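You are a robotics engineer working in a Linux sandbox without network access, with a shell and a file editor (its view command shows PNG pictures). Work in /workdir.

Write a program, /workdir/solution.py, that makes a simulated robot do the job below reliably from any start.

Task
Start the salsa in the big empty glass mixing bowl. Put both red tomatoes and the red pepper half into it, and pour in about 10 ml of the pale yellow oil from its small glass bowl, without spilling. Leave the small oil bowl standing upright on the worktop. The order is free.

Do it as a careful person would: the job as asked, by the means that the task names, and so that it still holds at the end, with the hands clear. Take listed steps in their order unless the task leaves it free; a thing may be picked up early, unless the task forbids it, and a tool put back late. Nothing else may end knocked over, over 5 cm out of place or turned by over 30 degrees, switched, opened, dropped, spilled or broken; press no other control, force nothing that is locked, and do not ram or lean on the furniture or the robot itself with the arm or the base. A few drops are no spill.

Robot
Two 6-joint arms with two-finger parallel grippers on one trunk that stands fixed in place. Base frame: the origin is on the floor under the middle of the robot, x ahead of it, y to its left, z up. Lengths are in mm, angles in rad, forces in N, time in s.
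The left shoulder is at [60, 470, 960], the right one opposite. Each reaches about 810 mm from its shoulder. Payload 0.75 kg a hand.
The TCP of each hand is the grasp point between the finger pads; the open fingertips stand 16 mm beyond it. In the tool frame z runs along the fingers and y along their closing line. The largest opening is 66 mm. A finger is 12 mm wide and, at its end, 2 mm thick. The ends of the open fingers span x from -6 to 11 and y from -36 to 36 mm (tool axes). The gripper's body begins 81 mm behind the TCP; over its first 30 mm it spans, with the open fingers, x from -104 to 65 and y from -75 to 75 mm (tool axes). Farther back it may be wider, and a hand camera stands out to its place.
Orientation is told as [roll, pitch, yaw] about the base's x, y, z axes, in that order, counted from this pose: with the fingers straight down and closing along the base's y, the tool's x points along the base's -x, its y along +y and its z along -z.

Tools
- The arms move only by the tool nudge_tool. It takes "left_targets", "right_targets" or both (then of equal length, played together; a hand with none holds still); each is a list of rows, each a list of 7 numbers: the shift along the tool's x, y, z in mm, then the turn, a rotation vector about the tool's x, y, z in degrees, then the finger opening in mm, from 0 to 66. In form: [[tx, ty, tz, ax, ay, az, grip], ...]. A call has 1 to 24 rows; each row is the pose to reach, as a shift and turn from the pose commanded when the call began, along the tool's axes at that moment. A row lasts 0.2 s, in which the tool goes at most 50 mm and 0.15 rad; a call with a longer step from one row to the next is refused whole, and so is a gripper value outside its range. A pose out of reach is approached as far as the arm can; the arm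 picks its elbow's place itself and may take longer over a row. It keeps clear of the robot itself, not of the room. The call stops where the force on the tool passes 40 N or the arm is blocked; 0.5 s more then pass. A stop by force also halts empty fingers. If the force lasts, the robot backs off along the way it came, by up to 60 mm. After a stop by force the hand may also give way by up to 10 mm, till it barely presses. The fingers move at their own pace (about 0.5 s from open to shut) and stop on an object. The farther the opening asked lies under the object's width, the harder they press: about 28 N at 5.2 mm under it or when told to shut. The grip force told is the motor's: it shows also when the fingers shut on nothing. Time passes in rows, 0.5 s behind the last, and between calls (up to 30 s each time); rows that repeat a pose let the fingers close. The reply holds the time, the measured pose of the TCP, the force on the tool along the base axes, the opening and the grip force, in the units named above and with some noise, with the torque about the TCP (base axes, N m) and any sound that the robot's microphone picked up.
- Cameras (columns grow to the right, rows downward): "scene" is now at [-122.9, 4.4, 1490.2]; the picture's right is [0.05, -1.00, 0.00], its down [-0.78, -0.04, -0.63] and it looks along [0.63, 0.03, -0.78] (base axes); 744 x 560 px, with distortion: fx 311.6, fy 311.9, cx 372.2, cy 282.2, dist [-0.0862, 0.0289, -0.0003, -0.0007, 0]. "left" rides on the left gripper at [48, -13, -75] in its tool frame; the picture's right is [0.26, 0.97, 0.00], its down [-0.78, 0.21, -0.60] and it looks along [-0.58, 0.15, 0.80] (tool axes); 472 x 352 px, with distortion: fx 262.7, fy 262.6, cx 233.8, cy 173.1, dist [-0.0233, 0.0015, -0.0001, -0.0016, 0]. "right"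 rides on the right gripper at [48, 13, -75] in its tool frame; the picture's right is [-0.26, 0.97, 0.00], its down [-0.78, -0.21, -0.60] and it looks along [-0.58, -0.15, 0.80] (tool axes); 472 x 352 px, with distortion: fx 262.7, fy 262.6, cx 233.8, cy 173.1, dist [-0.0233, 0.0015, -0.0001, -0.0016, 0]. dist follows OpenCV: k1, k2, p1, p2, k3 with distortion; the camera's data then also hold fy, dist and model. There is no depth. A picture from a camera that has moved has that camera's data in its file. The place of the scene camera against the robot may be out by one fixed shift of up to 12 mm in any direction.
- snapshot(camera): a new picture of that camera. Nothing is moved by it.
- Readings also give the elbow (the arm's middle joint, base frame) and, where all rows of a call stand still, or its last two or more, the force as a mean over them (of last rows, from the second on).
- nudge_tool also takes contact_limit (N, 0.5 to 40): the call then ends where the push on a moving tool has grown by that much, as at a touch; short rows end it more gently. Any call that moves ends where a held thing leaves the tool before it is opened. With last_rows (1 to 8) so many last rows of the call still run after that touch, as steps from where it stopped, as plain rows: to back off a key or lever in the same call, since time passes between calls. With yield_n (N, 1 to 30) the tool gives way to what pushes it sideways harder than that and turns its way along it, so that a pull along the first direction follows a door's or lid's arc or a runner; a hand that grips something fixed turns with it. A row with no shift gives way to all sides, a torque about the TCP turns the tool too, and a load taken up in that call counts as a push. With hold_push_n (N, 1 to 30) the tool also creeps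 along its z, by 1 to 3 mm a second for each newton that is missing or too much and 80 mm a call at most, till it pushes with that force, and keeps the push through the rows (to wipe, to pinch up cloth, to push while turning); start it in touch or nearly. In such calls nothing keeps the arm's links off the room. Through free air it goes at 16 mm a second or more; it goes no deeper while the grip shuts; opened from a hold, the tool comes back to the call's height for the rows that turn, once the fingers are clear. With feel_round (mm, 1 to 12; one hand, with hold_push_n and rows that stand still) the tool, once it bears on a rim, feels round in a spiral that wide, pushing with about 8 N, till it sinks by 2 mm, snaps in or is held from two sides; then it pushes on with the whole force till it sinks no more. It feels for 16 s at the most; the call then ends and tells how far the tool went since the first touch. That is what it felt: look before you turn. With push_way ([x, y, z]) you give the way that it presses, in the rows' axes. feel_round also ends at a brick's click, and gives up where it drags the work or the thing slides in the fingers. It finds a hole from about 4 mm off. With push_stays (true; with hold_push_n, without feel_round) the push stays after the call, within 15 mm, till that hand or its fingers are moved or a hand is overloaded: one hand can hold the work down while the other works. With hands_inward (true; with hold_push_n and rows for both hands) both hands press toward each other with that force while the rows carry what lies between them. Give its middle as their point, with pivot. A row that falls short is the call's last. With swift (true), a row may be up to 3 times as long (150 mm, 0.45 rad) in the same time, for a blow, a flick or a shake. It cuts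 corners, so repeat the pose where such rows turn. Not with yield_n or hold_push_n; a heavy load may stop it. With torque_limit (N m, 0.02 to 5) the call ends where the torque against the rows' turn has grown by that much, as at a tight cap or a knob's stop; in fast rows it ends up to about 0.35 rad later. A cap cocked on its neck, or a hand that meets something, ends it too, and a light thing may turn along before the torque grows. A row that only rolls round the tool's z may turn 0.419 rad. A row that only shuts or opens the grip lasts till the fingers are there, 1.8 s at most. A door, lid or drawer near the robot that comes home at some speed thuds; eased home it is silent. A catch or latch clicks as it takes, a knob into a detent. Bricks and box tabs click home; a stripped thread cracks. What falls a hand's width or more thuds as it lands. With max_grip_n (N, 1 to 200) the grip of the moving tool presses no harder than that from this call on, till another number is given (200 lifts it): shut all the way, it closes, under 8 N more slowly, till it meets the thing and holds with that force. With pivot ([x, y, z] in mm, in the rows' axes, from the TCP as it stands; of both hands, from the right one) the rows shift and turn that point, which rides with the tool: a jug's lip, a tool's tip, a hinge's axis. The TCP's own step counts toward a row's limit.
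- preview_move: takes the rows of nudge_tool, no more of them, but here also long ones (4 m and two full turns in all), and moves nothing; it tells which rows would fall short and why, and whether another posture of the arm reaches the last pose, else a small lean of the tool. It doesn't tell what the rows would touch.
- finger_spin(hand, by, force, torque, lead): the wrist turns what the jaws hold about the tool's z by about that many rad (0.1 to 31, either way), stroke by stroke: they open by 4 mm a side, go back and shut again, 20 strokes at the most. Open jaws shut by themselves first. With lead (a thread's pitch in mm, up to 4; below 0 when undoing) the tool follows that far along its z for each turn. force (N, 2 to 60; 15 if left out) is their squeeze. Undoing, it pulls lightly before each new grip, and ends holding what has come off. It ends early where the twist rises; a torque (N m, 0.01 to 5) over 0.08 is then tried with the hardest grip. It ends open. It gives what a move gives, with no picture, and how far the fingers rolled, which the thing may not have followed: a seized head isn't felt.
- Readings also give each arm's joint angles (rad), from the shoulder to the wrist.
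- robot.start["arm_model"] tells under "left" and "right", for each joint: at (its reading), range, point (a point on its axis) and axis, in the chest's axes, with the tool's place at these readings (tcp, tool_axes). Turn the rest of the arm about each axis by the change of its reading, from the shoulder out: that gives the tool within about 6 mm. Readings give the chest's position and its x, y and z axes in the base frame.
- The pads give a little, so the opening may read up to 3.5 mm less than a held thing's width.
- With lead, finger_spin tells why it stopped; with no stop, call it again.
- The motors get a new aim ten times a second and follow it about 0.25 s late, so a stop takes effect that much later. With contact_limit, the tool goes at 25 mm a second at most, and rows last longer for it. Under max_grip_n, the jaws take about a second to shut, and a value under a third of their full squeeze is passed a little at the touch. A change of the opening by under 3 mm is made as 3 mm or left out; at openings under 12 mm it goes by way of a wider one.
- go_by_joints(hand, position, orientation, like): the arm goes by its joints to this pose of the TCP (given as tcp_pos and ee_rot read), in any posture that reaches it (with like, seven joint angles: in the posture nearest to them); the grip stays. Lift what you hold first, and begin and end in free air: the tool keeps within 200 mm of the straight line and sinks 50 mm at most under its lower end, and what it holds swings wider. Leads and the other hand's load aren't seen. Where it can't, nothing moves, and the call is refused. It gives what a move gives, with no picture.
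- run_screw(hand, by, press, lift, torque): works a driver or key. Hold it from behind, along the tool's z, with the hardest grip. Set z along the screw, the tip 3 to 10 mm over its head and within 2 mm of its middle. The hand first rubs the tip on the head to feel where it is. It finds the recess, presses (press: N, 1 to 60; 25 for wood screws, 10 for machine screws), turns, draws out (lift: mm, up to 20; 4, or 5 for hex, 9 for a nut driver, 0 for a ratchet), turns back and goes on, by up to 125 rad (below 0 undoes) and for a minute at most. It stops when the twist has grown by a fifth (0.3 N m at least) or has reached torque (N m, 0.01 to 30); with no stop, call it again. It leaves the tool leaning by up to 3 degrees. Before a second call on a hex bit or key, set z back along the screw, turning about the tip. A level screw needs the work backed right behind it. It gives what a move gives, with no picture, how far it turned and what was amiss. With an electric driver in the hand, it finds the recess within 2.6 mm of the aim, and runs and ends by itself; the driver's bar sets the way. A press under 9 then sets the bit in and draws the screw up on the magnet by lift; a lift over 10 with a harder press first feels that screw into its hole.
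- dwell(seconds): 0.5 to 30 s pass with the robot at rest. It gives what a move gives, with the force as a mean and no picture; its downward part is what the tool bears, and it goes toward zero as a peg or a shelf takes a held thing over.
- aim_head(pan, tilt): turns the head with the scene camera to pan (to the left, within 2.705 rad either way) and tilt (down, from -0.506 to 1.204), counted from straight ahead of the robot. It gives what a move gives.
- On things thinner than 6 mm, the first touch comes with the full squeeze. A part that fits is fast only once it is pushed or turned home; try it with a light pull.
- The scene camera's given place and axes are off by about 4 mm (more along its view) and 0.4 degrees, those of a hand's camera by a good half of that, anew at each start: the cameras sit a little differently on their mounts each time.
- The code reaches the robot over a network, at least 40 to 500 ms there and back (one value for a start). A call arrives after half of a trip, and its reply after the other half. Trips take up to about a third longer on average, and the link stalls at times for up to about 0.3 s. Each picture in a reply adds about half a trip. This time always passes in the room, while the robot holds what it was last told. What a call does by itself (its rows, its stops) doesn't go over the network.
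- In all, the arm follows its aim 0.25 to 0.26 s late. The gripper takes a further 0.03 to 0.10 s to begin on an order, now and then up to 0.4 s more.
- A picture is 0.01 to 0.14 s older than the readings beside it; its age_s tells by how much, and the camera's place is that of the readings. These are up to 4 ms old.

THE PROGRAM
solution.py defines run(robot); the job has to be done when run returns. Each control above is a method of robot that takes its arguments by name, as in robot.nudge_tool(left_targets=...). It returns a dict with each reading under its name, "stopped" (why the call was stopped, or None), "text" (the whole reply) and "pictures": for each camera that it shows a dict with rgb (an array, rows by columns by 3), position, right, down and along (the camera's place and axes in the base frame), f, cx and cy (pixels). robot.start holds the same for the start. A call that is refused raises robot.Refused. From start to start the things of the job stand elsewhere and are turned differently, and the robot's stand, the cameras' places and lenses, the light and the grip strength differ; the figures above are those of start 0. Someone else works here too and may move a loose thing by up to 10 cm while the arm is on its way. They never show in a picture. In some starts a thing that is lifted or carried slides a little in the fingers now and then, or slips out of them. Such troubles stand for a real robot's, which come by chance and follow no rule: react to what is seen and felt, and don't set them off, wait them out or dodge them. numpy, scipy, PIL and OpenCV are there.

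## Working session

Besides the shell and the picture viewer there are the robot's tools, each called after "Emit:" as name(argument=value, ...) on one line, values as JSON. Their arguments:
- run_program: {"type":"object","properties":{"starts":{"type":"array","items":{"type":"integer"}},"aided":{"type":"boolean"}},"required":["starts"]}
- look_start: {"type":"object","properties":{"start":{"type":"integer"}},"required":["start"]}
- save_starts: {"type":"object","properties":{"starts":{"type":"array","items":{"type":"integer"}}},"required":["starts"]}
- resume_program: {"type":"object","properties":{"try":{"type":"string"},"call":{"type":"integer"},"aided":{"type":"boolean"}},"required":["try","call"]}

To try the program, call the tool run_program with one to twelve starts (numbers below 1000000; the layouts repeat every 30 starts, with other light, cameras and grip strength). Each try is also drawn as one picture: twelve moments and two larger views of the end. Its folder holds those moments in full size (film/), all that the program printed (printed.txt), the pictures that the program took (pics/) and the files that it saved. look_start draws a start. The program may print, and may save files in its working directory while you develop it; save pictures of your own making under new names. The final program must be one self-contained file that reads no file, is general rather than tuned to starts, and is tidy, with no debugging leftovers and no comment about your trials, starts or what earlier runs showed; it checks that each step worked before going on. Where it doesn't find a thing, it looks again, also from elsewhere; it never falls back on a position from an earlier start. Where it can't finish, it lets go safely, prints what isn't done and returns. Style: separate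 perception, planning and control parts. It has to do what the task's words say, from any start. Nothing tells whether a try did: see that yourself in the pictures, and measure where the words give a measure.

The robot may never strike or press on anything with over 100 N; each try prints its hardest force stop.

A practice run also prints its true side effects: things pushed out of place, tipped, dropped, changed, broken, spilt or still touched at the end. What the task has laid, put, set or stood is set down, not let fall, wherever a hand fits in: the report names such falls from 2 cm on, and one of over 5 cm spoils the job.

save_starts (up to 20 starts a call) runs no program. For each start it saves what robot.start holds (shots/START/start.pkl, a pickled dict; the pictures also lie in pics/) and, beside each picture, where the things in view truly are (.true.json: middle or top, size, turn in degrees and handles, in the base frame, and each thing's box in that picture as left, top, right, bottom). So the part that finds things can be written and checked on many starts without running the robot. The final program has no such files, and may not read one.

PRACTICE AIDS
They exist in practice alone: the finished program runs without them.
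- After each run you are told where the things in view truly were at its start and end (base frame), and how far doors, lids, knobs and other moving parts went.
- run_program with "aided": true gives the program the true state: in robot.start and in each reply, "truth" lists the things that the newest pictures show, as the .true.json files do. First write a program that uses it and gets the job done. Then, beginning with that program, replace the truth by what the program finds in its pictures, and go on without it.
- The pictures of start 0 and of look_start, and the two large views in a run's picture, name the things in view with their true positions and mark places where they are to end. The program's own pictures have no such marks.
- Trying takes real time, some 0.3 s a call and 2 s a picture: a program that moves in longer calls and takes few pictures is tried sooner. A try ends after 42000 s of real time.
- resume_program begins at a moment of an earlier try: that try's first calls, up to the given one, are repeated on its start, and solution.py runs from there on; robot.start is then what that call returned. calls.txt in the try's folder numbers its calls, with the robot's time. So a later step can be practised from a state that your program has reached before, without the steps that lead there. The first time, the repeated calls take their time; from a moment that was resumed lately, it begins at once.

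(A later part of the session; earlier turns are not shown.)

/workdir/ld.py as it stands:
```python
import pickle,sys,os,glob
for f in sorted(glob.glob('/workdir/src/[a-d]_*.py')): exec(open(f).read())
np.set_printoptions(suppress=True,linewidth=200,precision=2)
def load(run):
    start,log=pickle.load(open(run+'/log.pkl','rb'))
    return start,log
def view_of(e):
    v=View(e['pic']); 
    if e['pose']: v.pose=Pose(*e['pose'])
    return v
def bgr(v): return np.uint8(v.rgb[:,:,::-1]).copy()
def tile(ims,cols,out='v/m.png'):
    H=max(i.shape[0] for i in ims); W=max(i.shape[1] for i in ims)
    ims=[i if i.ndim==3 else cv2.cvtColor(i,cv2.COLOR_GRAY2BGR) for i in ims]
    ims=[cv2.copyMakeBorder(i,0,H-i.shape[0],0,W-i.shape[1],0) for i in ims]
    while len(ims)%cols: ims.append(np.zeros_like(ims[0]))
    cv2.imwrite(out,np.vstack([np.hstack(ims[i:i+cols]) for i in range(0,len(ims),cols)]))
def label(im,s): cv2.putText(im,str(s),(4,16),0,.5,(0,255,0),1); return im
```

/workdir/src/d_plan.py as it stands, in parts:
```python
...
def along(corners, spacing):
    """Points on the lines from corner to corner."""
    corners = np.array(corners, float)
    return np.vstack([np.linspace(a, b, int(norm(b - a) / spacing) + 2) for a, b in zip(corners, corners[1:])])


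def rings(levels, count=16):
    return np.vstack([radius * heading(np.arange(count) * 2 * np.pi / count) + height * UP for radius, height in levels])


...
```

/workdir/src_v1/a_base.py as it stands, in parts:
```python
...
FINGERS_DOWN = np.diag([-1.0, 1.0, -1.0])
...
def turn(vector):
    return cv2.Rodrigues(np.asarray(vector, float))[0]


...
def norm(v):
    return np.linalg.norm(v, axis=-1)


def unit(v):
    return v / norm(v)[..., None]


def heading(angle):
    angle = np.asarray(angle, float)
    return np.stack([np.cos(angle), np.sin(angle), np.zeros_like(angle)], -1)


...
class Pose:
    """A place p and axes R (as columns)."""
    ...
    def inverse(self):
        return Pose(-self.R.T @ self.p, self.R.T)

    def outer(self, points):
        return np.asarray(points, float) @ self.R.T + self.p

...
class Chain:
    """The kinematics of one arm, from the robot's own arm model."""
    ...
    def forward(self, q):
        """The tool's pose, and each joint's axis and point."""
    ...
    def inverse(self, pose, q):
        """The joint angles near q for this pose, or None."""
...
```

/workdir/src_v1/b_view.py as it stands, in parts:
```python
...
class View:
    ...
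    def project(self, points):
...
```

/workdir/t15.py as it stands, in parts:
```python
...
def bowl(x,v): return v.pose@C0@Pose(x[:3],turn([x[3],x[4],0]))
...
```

View /workdir/v/m.png

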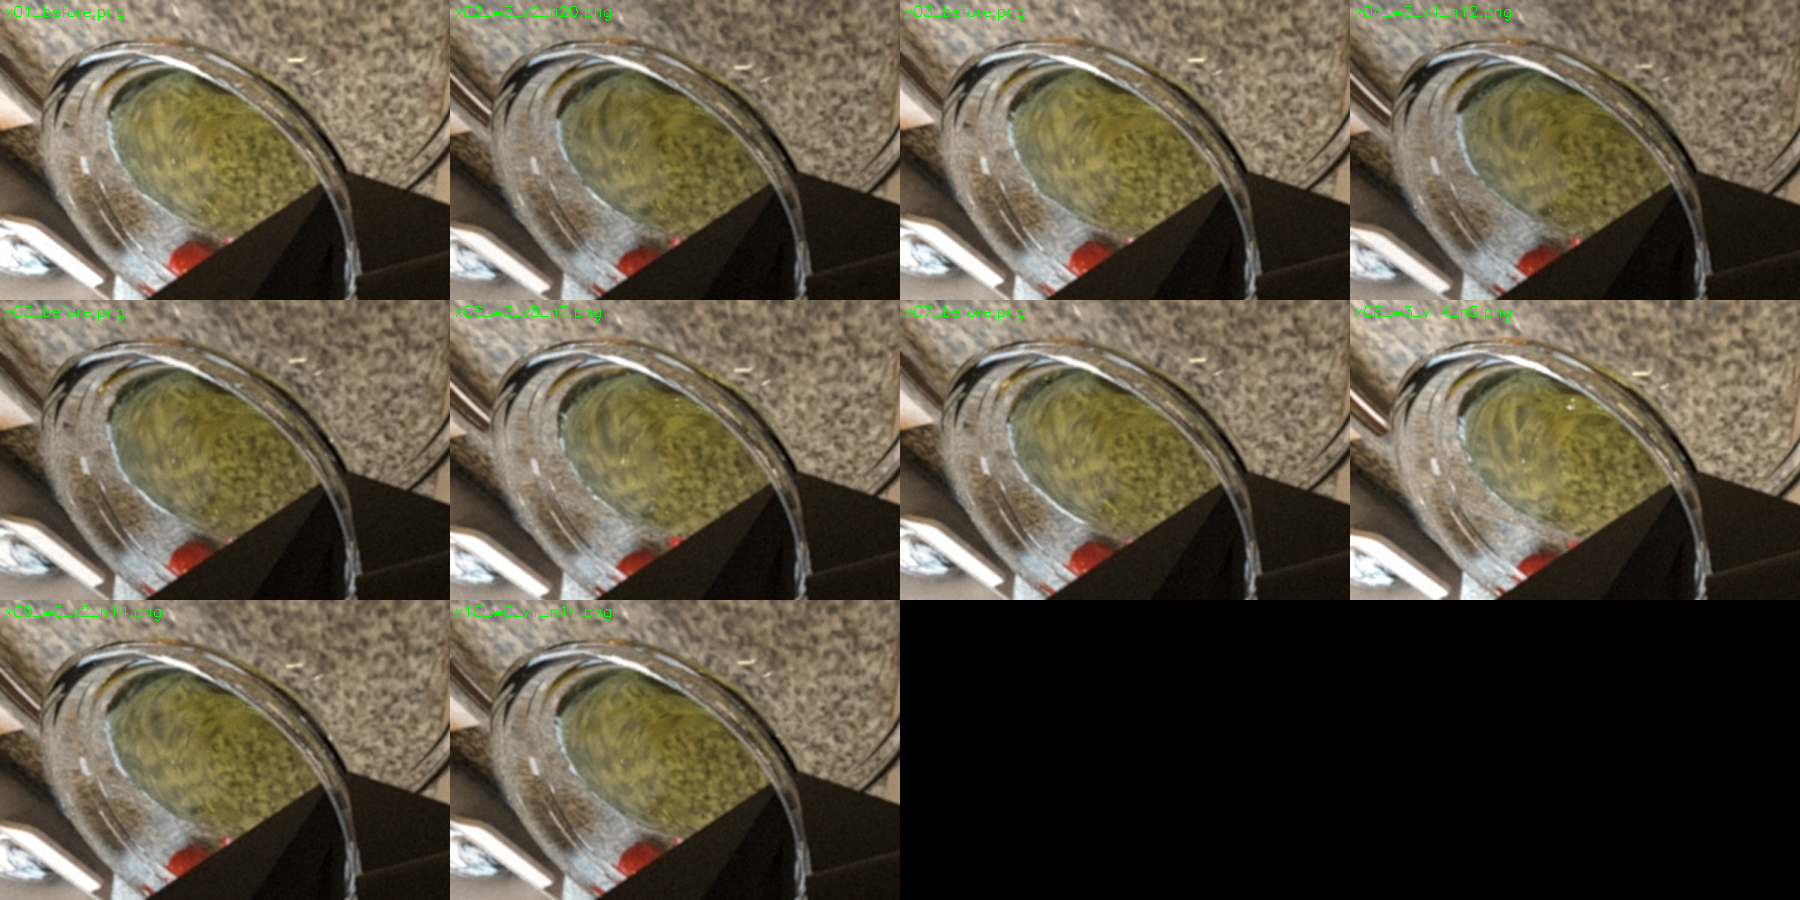

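```bash
cd /workdir && cat > t45.py <<'E'
from ld import *
run=sys.argv[1]; start,log=load(run); C=pickle.load(open(run+'/calls.pkl','rb'))
np.set_printoptions(precision=1)
chest=Pose(start["chest position"], Rotation.from_matrix(np.array(start["chest axes"]).T).as_matrix())
ch=Chain(start['arm_model']['right'],chest)
def rd(r):
    p=Pose(r['right_tcp_pos'],Rotation.from_euler('xyz',r['right_ee_rot']).as_matrix()@FINGERS_DOWN)
    q=np.array(r['right_joint angles'])[ch.used]; f=ch.inverse(p,q); return p,(q if f is None else f)
aim,q=rd(start); qc=q
for n,name,kw,rep in C:
    p,q2=rd(rep); lastd=np.zeros(6); rows=kw.get('right_targets')
    if rows:
        P=[aim@Pose(r[:3],turn(np.radians(r[3:6]))) for r in rows]; Q=[qc]
        for a in P:
            s=ch.inverse(a,Q[-1]); Q.append(Q[-1] if s is None else s)
        aim=P[-1]; qc=Q[-1]; lastd=Q[-1]-Q[max(0,len(Q)-4)]
        if rep['stopped']: aim=p; qc=q2
    if int(sys.argv[2])<=n<=int(sys.argv[3]): print('%3d %5.1f %-5s r%2d'%(n,rep['t'],name[:5],len(rows or [])),'moved',(1000*(q2-q)).round().astype(int),'lastcmd',(1000*lastd).round().astype(int),'cmd-q',(1000*(qc-q2)).round(),'dz %.1f'%(p.p[2]-ch.forward(q)[0].p[2]),'cmd-p',aim.p-p.p)
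    q=q2
E
python3 t45.py runs/042_start0 11 56; python3 t45.py runs/042_start41 20 50
```

```text
 13  17.7 nudge r11 moved [ 311  -98  184 -441 -167 -365] lastcmd [ 37 -13  23 -52 -22 -43] cmd-q [  6. -28.   4.  -9.  -1.   1.] dz 0.4 cmd-p [-2.4 -0.9 11.8]
 14  19.8 nudge r 7 moved [   1    3  177    1 -187   64] lastcmd [ -1   7  38  -1 -46  14] cmd-q [ 0. 14.  1. -6. -3. -3.] dz -54.5 cmd-p [ 1.1 -0.5 -6.1]
 15  20.7 nudge r 2 moved [ -4  12  -3   2  -4 -13] lastcmd [ -4  10 -18   0  -1  -7] cmd-q [  0.  12. -14.  -8.   1.   3.] dz -4.6 cmd-p [ 3.6  0.9 -1. ]
 17  23.8 nudge r 9 moved [ -28   33   78   -5 -112   12] lastcmd [ -5   6  12  -2 -18   3] cmd-q [ -1.  12.   5. -14.  -3.   8.] dz -38.3 cmd-p [ 1.  -2.7 -5.8]
 18  24.8 nudge r 2 moved [-1  3  0  0 -2  0] lastcmd [-1 -1  3 -4 -1  4] cmd-q [ -0.   8.   9. -17.  -2.  12.] dz -1.1 cmd-p [ 0.2 -3.7 -5.1]
 19  25.8 nudge r 2 moved [-1 -1  4 -9  9  8] lastcmd [  0 -36   4  -3  10   4] cmd-q [  1. -27.   9. -12.  -1.   7.] dz 0.1 cmd-p [-0.2 -2.4 10.3]
 20  26.8 nudge r 2 moved [ -1   0   0   7  -7 -10] lastcmd [  0  -2   0  10 -12  -8] cmd-q [  2. -29.   9.  -9.  -6.   9.] dz -0.4 cmd-p [-0.1 -0.9 10.8]
 23  29.3 nudge r 3 moved [ 0 -2  1  1 -1  2] lastcmd [0 0 0 0 0 0] cmd-q [  2. -27.   8. -10.  -5.   7.] dz 0.4 cmd-p [-0.  -0.9 10.4]
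 25  31.2 nudge r 6 moved [  1 -14 -22   4  29   1] lastcmd [ 1 -4 -9  0 11 -2] cmd-q [  6. -26. -14. -12.   4.   1.] dz 12.7 cmd-p [ 2.5  2.5 16.6]
 26  34.0 nudge r11 moved [   4  -33 -301    8  321 -108] lastcmd [  0  40 -48   0  43 -14] cmd-q [  5.  11. -17. -10.   8.  -0.] dz 104.8 cmd-p [1.9 1.8 0.7]
 28  39.7 nudge r24 moved [ 421  100 -158   31  -70 -462] lastcmd [ 46  35 -56  10  14 -73] cmd-q [  1.   9. -12.   1.   3.  -6.] dz -0.1 cmd-p [ 0.4  2.3 -1. ]
 29  42.3 nudge r10 moved [ 108  143 -236   33   47 -216] lastcmd [ 12  22 -38   5  10 -29] cmd-q [  1.   7. -11.   3.   1.  -6.] dz -1.5 cmd-p [-0.3  2.2 -0.6]
 32  46.7 nudge r14 moved [-104  -84  155  302 -199  -44] lastcmd [-10  -6  13  29 -17  -7] cmd-q [ -3. -32.   3.   2.  -5.  -2.] dz -5.0 cmd-p [-0.4 -2.7 16.7]
 33  47.7 nudge r 2 moved [  0  -3 -12   1   4   4] lastcmd [ -1  -4 -21   0   0  12] cmd-q [ -4. -33.  -6.   2.  -9.   6.] dz 5.6 cmd-p [ 0.8 -1.7 21.1]
 36  52.5 nudge r18 moved [ -86  -71  123  223 -110  -74] lastcmd [-6 -4  8 16 -6 -7] cmd-q [ -3. -34.   9.   8. -10.  -8.] dz 8.1 cmd-p [-1.7 -2.7 16.8]
 38  56.2 nudge r15 moved [-66 -48  97 193 -77 -97] lastcmd [-6 -3  7 16 -5 -8] cmd-q [ -3. -28.   0.   6.  -1.  -2.] dz 7.7 cmd-p [-1.5 -2.6 15.9]
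 40  59.0 nudge r10 moved [-17  -1  11  47  -2 -21] lastcmd [-2  0  2  7 -1 -3] cmd-q [ -1. -30.   3.   6.  -6.  -0.] dz 0.6 cmd-p [-1.9 -2.2 16. ]
 41  67.6 dwell r 0 moved [-1 -4  5  2 -2 -1] lastcmd [0 0 0 0 0 0] cmd-q [  0. -26.  -3.   4.  -3.   0.] dz 0.6 cmd-p [-1.9 -1.3 15.4]
 43  71.7 nudge r17 moved [ 168  120 -222 -471  186  198] lastcmd [ 12  11 -17 -30  17   9] cmd-q [  4.   9. -15.  -2.   3.   1.] dz -19.3 cmd-p [-0.2  3.   0.1]
 45  74.5 dwell r 0 moved [ 1  2 -5  0  3  1] lastcmd [0 0 0 0 0 0] cmd-q [  3.   7. -10.  -2.   0.   0.] dz 0.4 cmd-p [-0.2  2.5 -0.3]
 46  77.3 nudge r11 moved [ 108   88 -153 -295  197   34] lastcmd [ 13  12 -16 -36  24   1] cmd-q [ 3.  5. -3. -3. -1.  1.] dz 2.0 cmd-p [-0.3  1.5 -1.2]
 47  82.8 nudge r24 moved [-383 -260  417  -55  -19  546] lastcmd [-60  -8  12  -3  13  58] cmd-q [ -2. -28.   2.  -9.   1.   5.] dz 1.8 cmd-p [-1.  -4.4 12.5]
 48  85.2 nudge r 9 moved [-153    5   -4    1   36  121] lastcmd [-21   4  -6   0   7  17] cmd-q [  4.  12. -17. -12.   8.   8.] dz -1.2 cmd-p [2.5 1.3 0.4]
 50  88.9 nudge r12 moved [   0   49  278  -14 -312  108] lastcmd [  1  11  24  -4 -32  12] cmd-q [  9.   9.   6. -18.  -3.   9.] dz -104.7 cmd-p [-0.7  0.5 -4.5]
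 51  91.2 nudge r 8 moved [  9  11  24 -16 -27  14] lastcmd [ 1  2  6 -2 -6  3] cmd-q [  4.   7.  12. -11.  -8.   7.] dz -10.8 cmd-p [-1.  -0.9 -5.7]
 52  92.5 nudge r 4 moved [ -6 -10  12  17 -14  -6] lastcmd [ -5 -38   5   4  -4  -9] cmd-q [  4. -22.   6.  -6.   0.   4.] dz -0.0 cmd-p [-1.1 -0.1  8.7]
 53  93.9 nudge r 4 moved [  1   8 -10 -12  12   8] lastcmd [ 1  6 -4 -8  6  8] cmd-q [  3.  10.  -9. -14.   4.   6.] dz 0.3 cmd-p [ 2.4  0.3 -0.7]
 54  95.4 nudge r 4 moved [ 3 -1  8 -8 -9  0] lastcmd [ 0  0 21  1 -9 -5] cmd-q [ 0. 11.  4. -5.  4.  0.] dz -1.2 cmd-p [-1.2 -2.  -5.9]
 55  96.5 nudge r 2 moved [-1  2 -7  6 10 -7] lastcmd [  0   0 -18   9   8  -3] cmd-q [ 1.  9. -7. -2.  1.  4.] dz 0.7 cmd-p [ 1.3  1.  -1.9]
 56  98.7 nudge r 3 moved [ 0  0  0 -1  1  2] lastcmd [0 0 0 0 0 0] cmd-q [ 1.  9. -7. -1.  1.  3.] dz 0.1 cmd-p [ 1.3  1.  -2. ]
 21  28.7 nudge r 6 moved [ -3  -4 -24  13  42 -18] lastcmd [  0  -2 -11   3  13  -5] cmd-q [ -2. -39.  -7.   6.   1.  -3.] dz 7.8 cmd-p [ 1.1  0.9 19.7]
 22  31.6 nudge r11 moved [   6  -50 -293   13  315 -101] lastcmd [  0   1 -48   1  45 -13] cmd-q [ -3. -37. -13.  11.   6.  -0.] dz 110.2 cmd-p [-2.7 -2.  20.4]
 24  36.5 nudge r19 moved [ 440  291 -462   19  128 -197] lastcmd [ 22  37 -63   2  21 -21] cmd-q [-3. -8. -7. 13. -2. -3.] dz -1.9 cmd-p [-0.9  0.7  5.9]
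 27  41.5 nudge r14 moved [ -88  -96  164  254 -265  -11] lastcmd [ -8  -8  15  24 -24  -5] cmd-q [ -6. -49.  11.  12. -12.  -2.] dz -1.2 cmd-p [-1.3 -4.5 23.8]
 28  42.6 nudge r 2 moved [-1 -7  5  2  9 -2] lastcmd [ 0 -9  3 -1 14  1] cmd-q [ -5. -51.   9.   9.  -7.   0.] dz 1.5 cmd-p [-1.5 -5.3 25.1]
 29  43.8 nudge r 2 moved [  0  -8   0  -3 -14   0] lastcmd [  0  -2 -19  -6 -14   2] cmd-q [ -5. -45. -10.   7.  -7.   3.] dz 5.8 cmd-p [ 0.  -3.1 28.8]
 30  44.9 nudge r 2 moved [-1  0 -2  0  2  5] lastcmd [ 0 41 -2  0 10  2] cmd-q [-4. -3. -9.  7.  1.  0.] dz 1.0 cmd-p [1.1 0.2 4.9]
 31  46.0 nudge r 2 moved [ 0  5  0 -2  2 -5] lastcmd [ 3  6  0  0  5 -5] cmd-q [-1. -3. -8.  9.  3.  0.] dz -2.8 cmd-p [-0.9  0.7  4.2]
 34  51.2 nudge r18 moved [ -74 -108  183  207 -181  -67] lastcmd [ -5  -6  11  15 -11  -7] cmd-q [ -8. -44.   5.  18.  -7.  -5.] dz 5.6 cmd-p [-1.5 -4.6 23.3]
 36  55.2 nudge r15 moved [ -63  -65  112  183 -114  -96] lastcmd [ -5  -5  10  17  -9 -10] cmd-q [ -8. -45.  11.  23. -10. -11.] dz 9.0 cmd-p [-2.3 -4.9 22.1]
 38  58.5 nudge r11 moved [-17 -18  39  54 -32 -36] lastcmd [-2 -2  4  7 -3 -5] cmd-q [ -7. -41.   7.  24.  -7. -10.] dz 0.5 cmd-p [-2.3 -4.1 21.8]
 39  67.2 dwell r 0 moved [ 0 -5  6 -1 -4  3] lastcmd [0 0 0 0 0 0] cmd-q [ -8. -36.   1.  25.  -3. -13.] dz 0.9 cmd-p [-1.9 -3.3 20.9]
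 41  71.7 nudge r17 moved [ 154  203 -342 -437  338  192] lastcmd [ 10  17 -26 -27  27   7] cmd-q [-1. -7. -7.  8. -1.  5.] dz -18.9 cmd-p [-0.9  1.   6.2]
 43  74.8 dwell r 0 moved [ 0  1 -2  0  0 -1] lastcmd [0 0 0 0 0 0] cmd-q [-1. -7. -4.  8. -1.  7.] dz 0.4 cmd-p [-0.8  0.5  5.8]
 44  77.7 nudge r11 moved [  92  106 -171 -253  265   12] lastcmd [ 11  14 -20 -30  32  -3] cmd-q [ -1. -11.   1.   6.  -5.  -1.] dz -1.7 cmd-p [-0.4 -0.2  5.5]
 45  82.2 nudge r19 moved [-446 -309  477  -20 -137  209] lastcmd [-32  -4   5  -1   0   6] cmd-q [ -4. -37.   6.   6.  -5.   6.] dz 6.1 cmd-p [-2.5 -3.9 14.7]
 47  86.4 nudge r12 moved [   0   46  286  -24 -312  108] lastcmd [  0  11  24  -4 -33  11] cmd-q [ -2.  -4.  12.   7. -12.  -1.] dz -105.2 cmd-p [-1.1 -0.5 -2.3]
 48  87.5 nudge r 2 moved [  2   3  11  16 -13  -5] lastcmd [  4   4   5  17  -6 -10] cmd-q [-1. -3.  7.  8. -5. -7.] dz -5.5 cmd-p [-1.6  0.2 -1.2]
 49  88.6 nudge r 2 moved [  0   1  -4 -10  13  -9] lastcmd [  0   2 -13 -20  10  -3] cmd-q [-0. -2. -3. -1. -8. -1.] dz 1.2 cmd-p [1.8 1.6 2.1]
 50  90.7 nudge r 7 moved [  0  12  17  -9 -38  12] lastcmd [  0   3   5  -2 -10   4] cmd-q [ -1.  -1.  11.  -1. -12.   6.] dz -9.9 cmd-p [-0.4 -0.7 -2.6]
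```

```bash
cd /workdir && cat > t46.py <<'E'
from ld import *
COLLAR=rings([(42,38),(42,29)],180)
def silhouette(v,bowl,count=150):
    px=v.project(bowl.outer(COLLAR)); dirs=heading(np.linspace(np.radians(120),np.radians(350),count))[:,:2]
    hull=cv2.convexHull(px.astype(np.float32))[:,0]; c=hull.mean(0)
    pts=along(np.vstack([hull,hull[:1]]),.5); a=np.arctan2(*(pts-c).T[::-1])%(2*np.pi)
    a=(a-np.radians(90))%(2*np.pi); pts=pts[np.argsort(a)]; a=np.sort(a); pts=pts[(a>np.radians(15))&(a<np.radians(262))]
    s=np.r_[0,np.cumsum(norm(np.diff(pts,axis=0)))]; t=np.arange(0,s[-1],1.)
    P=np.c_[np.interp(t,s,pts[:,0]),np.interp(t,s,pts[:,1])]
    T=unit(np.gradient(cv2.GaussianBlur(P,(1,0),sigmaX=0.01,sigmaY=4,borderType=cv2.BORDER_REPLICATE),axis=0)); N=T[:,::-1]*[1,-1]
    return P,N
if __name__=='__main__':
  ims=[]
  for run in sys.argv[2:]:
    start,log=load('runs/'+run)
    held=Pose(*[e for e in log if e['tag']=='held'][0]['held'])
    row=[]
    for e in log:
        if e['tag'] in ['peek '+t for t in sys.argv[1].split(',')] or (e['tag'].endswith('enter_bowl') and e['side']=='right'):
            v=view_of(e); bowl=Pose(*e['tool'])@held; P,N=silhouette(v,bowl)
            G=(P[None]+N[None]*np.arange(14,-16,-.4)[:,None,None]).astype(np.float32)
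            st=cv2.remap(v.rgb,G[...,0],G[...,1],cv2.INTER_CUBIC)
            st=np.uint8(255*np.clip(st/np.percentile(st,98),0,1)**.8)[...,::-1].copy(); st[35,::6]=(0,255,0)
            ims.append(label(cv2.copyMakeBorder(cv2.resize(st,(440,75)),0,4,0,4,0),run[2:3]+run[9:]))
  tile(ims,len(sys.argv[1].split(','))+1)
E
python3 t46.py taken,lifted,17 037_start{0,3,8,14,22,27} 042_start{0,3,22,30,33,35,37,41,46}
```

```text
(no output)
```

View /workdir/v/m.png

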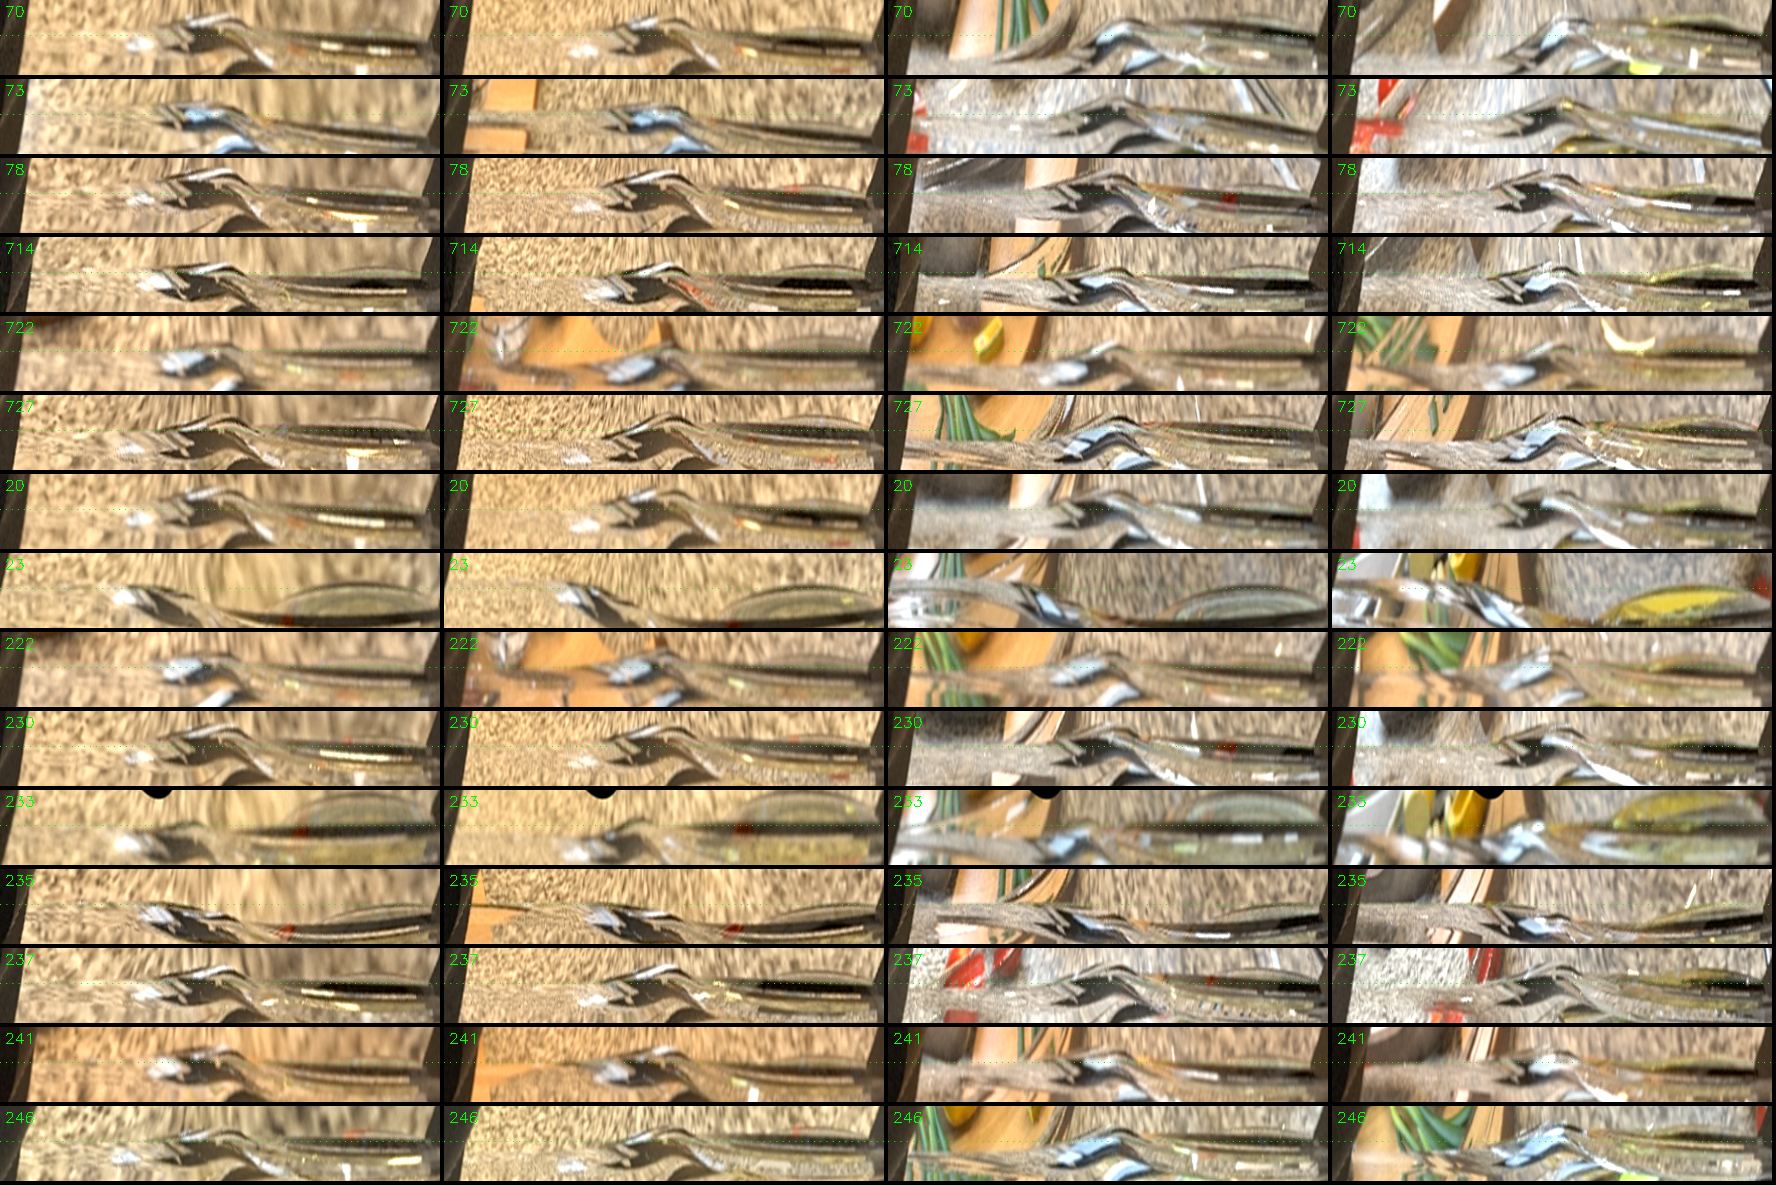

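```bash
cd /workdir; cat build.sh; wc -l src/*; cat src/e_arm.py
```

```text
#!/bin/bash
cd /workdir; cat src/[a-f]_*.py > solution.py
if [ "$1" = dbg ]; then cat src/x_dbg.py >> solution.py; fi
if [ -n "$2" ]; then cat "$2" >> solution.py; fi
python3 -m py_compile solution.py && wc -l solution.py
  134 src/a_base.py
  232 src/b_view.py
  266 src/c_find.py
  398 src/d_plan.py
  180 src/e_arm.py
  324 src/f_job.py
   59 src/x_dbg.py
 1593 total


# ---------------------------------------------------------------- control: one arm

class Blocked(Trouble):
    """A move that the robot has stopped by itself."""


class Arm:
    """Moves one hand to true poses, leading each soft joint by what its friction and sag take."""

    SAG = np.array([0.0, -0.008, -0.004, 0.0, 0.0, 0.0])
    FRICTION = np.array([0.003, 0.013, 0.009, 0.004, 0.006, 0.003])

    def __init__(self, robot, side):
        start = robot.start
        self.robot, self.side, self.mirror = robot, side, 1 if side == "right" else -1
        chest = Pose(start["chest position"], Rotation.from_matrix(np.array(start["chest axes"]).T).as_matrix())
        self.chain = Chain(start["arm_model"][side], chest)
        self.read(start)
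        self.aim = self.reading
        picture = (start["pictures"] if side in start["pictures"] else robot.snapshot(camera=side)["pictures"])[side]
        self.calibration = Calibration(self.chain, self.reading.inverse() @ View(picture).pose)
        self.planner = Planner(self.calibration, self.mirror)
        self.home, self.way_back = Pose([300, -470 * self.mirror, 1160], FINGERS_DOWN), []
        self.sag, self.friction, self.way = self.SAG.copy(), self.FRICTION.copy(), np.zeros(6)
        self.grip, self.fingertips_seen = self.width, 0
        self.holds, self.grasp, self.held_width = None, None, 0.0

    def read(self, reply):
        self.reading = Pose(reply[self.side + "_tcp_pos"],
                            Rotation.from_euler("xyz", reply[self.side + "_ee_rot"]).as_matrix() @ FINGERS_DOWN)
        q = np.array(reply[self.side + "_joint angles"], float)[self.chain.used]
        finer = self.chain.inverse(self.reading, q)
        self.q = finer if finer is not None and np.abs(finer - q).max() < 0.01 else q
        self.width = reply[self.side + "_width"]

    @property
    def pose(self):
        return self.calibration.tool(self.q)

    def play(self, aims, **options):
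        """Sends the aims as rows."""
        for first in range(0, len(aims), 24):
            part = aims[first:first + 24]
            rows = [[*map(float, self.aim.inner(aim.p)), *map(float, np.degrees(turn_of(self.aim.R.T @ aim.R))),
                     float(self.grip)] for aim in part]
            reply = self.robot.nudge_tool(**{self.side + "_targets": rows}, **options)
            self.read(reply)
            stopped = reply["stopped"] or ""
            self.aim = self.reading if stopped else part[-1]
            if self.holds and (self.width < 0.4 * self.held_width or "left the tool" in stopped):
                lost, self.holds = self.holds, None
                raise Trouble(f"the {lost} slipped out of the {self.side} hand")
            if stopped:
                raise Blocked(f"the {self.side} arm was {stopped}")

    def track(self, poses, step, swing):
        """Joint readings along straight lines through the poses, easing in and out."""
        poses = [self.pose] + list(poses)
        spans = [max(d / step, a / swing, 1e-6) for d, a in (u.gap(v) for u, v in zip(poses, poses[1:]))]
        marks = np.r_[0, np.cumsum(spans)]
        count = int(np.ceil(marks[-1])) + (2 if marks[-1] > 0.5 else 0)
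        speeds = np.minimum(1, np.minimum(np.arange(1, count + 1), np.arange(count, 0, -1)) / 3)
        q, track = self.q, []
        for mark in np.cumsum(speeds) / speeds.sum() * marks[-1]:
            k = min(int(np.searchsorted(marks, mark)), len(spans)) - 1
            pose = poses[k].toward(poses[k + 1], (mark - marks[k]) / spans[k])
            q = self.calibration.joints(self.planner.within_reach(pose, 12), q)
            if q is None or not self.chain.allows(q, -0.03):
                raise Trouble(f"the {self.side} arm cannot reach along its way")
            track.append(q)
        return track

    def follow(self, poses, step, swing):
        last, aims, moved = self.q, [], np.zeros(6, bool)
        for q in self.track(poses, step, swing):
            goes = np.abs(q - last) > 0.0012
            moved |= goes
            self.way, last = np.where(goes, np.sign(q - last), self.way), np.where(goes, q, last)
            aims += subdivide([aims[-1] if aims else self.aim, self.leading(q)], 45, 0.14)[1:]
        self.play(aims + aims[-1:])
        miss = np.clip(q - self.q, -0.02, 0.02) * moved
        self.sag = np.clip(self.sag + 0.6 * miss, self.SAG - 0.03, self.SAG + 0.03)
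        self.friction = np.clip(self.friction + 0.3 * miss * self.way, 0.3 * self.FRICTION, 2.5 * self.FRICTION)
        if np.abs(q - self.q).max() > 0.035:
            # More than friction explains: the robot has cut the command short, so take it from the readings.
            self.aim = self.leading(self.q)

    def leading(self, q):
        return self.chain.forward(q + self.sag + self.way * self.friction)[0]

    def rest_of(self, way):
        """The part of the way that lies ahead of the hand."""
        way, here = subdivide(way, 10, 0.05), self.pose
        nearest = np.argmin([np.dot(here.gap(pose), (1, 150)) for pose in way])
        return way[min(nearest + 1, len(way) - 1):]

    def go(self, *poses, within=None, step=30.0, swing=0.09, stops=4):
        """Moves through the poses and, with a tolerance, corrects until the last is met.

        In free air a stop comes from the joints' friction, so the move is taken up again after that many of them.
        """
        corrections = 4 if within else 0
        while True:
            start = self.pose
            try:
                self.follow(poses, step, swing)
            except Blocked:
                if self.planner.spare_reach(self.pose) < self.planner.spare + 20:
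                    self.planner.spare = min(self.planner.spare + 3, 40)
                if stops == 0:
                    raise
                poses, stops = self.rest_of([start, *poses]), stops - 1
                continue
            distance, angle = self.pose.gap(poses[-1])
            if corrections == 0 or (distance < within and angle < within / 150):
                return
            poses, corrections = poses[-1:], corrections - 1

    def descend(self, *poses, **options):
        """Goes in among the things, and remembers the way out."""
        self.way_back = [*poses[::-1], self.pose, *self.way_back[1:]]
        self.go(*poses, stops=0, **options)

    def withdraw(self):
        """Goes back out along the way that it remembers."""
        if self.way_back:
            self.go(*self.rest_of(self.way_back), step=14, swing=0.04)
        self.way_back = []

    def travel(self, goal, **options):
        """Moves from one high pose to another, over everything. The oil bowl goes straight, which keeps it upright."""
        shape = hand_shape(OPEN, self.mirror)
        if self.holds == "oil bowl":
            self.go(goal, step=15, swing=0.04, **options)
        elif self.holds:
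            self.go(*self.planner.crossing(self.q, goal, np.vstack([shape, self.grasp.shape])), step=22, swing=0.07, **options)
        else:
            self.go(*self.planner.crossing(self.q, goal, shape), step=36, swing=0.11, **options)

    def park(self):
        """Takes the hand out of the way, if it is empty."""
        self.withdraw()
        if not self.holds:
            self.grip = OPEN
            if self.pose.gap(self.home)[0] > 40:
                self.travel(self.home)

    def take(self, name, grasp, force, least, most):
        """Shuts the fingers on a thing whose width should lie between least and most."""
        self.grip = 0.0
        self.play([self.aim] * 3, max_grip_n=force)
        if not least < self.width < most:
            self.let_go(grasp.opening)
            raise Trouble(f"the fingers missed the {name}")
        self.holds, self.grasp, self.held_width = name, grasp, self.width

    def let_go(self, opening):
        self.holds, self.grip = None, opening
        self.play([self.aim] * 3)

    def look(self, worktop):
        """A new picture of this hand's camera, with its true pose."""
        view = View(self.robot.snapshot(camera=self.side)["pictures"][self.side])
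        read = view.pose @ self.calibration.mount.inverse()
        q = self.chain.inverse(read, self.q)
        if q is not None and np.abs(q - self.q).max() < 0.03:
            self.q = q
        if self.width > OPEN - 1 and self.fingertips_seen < 6:
            for tip, pixel in fingertips(view, self.calibration.camera_on_tool(), self.mirror):
                self.calibration.learn_fingertip(view, tip, pixel)
                self.fingertips_seen += 1
        view.pose = self.calibration.camera(self.q)
        cov = worktop.locate(view, self.calibration.count < 2, [(self.pose.p, 30)] if self.holds else [])
        view.located = cov is not None
        if view.located:
            self.calibration.learn(self.q, view.pose, cov)
            view.pose = self.calibration.camera(self.q)
        return view
```

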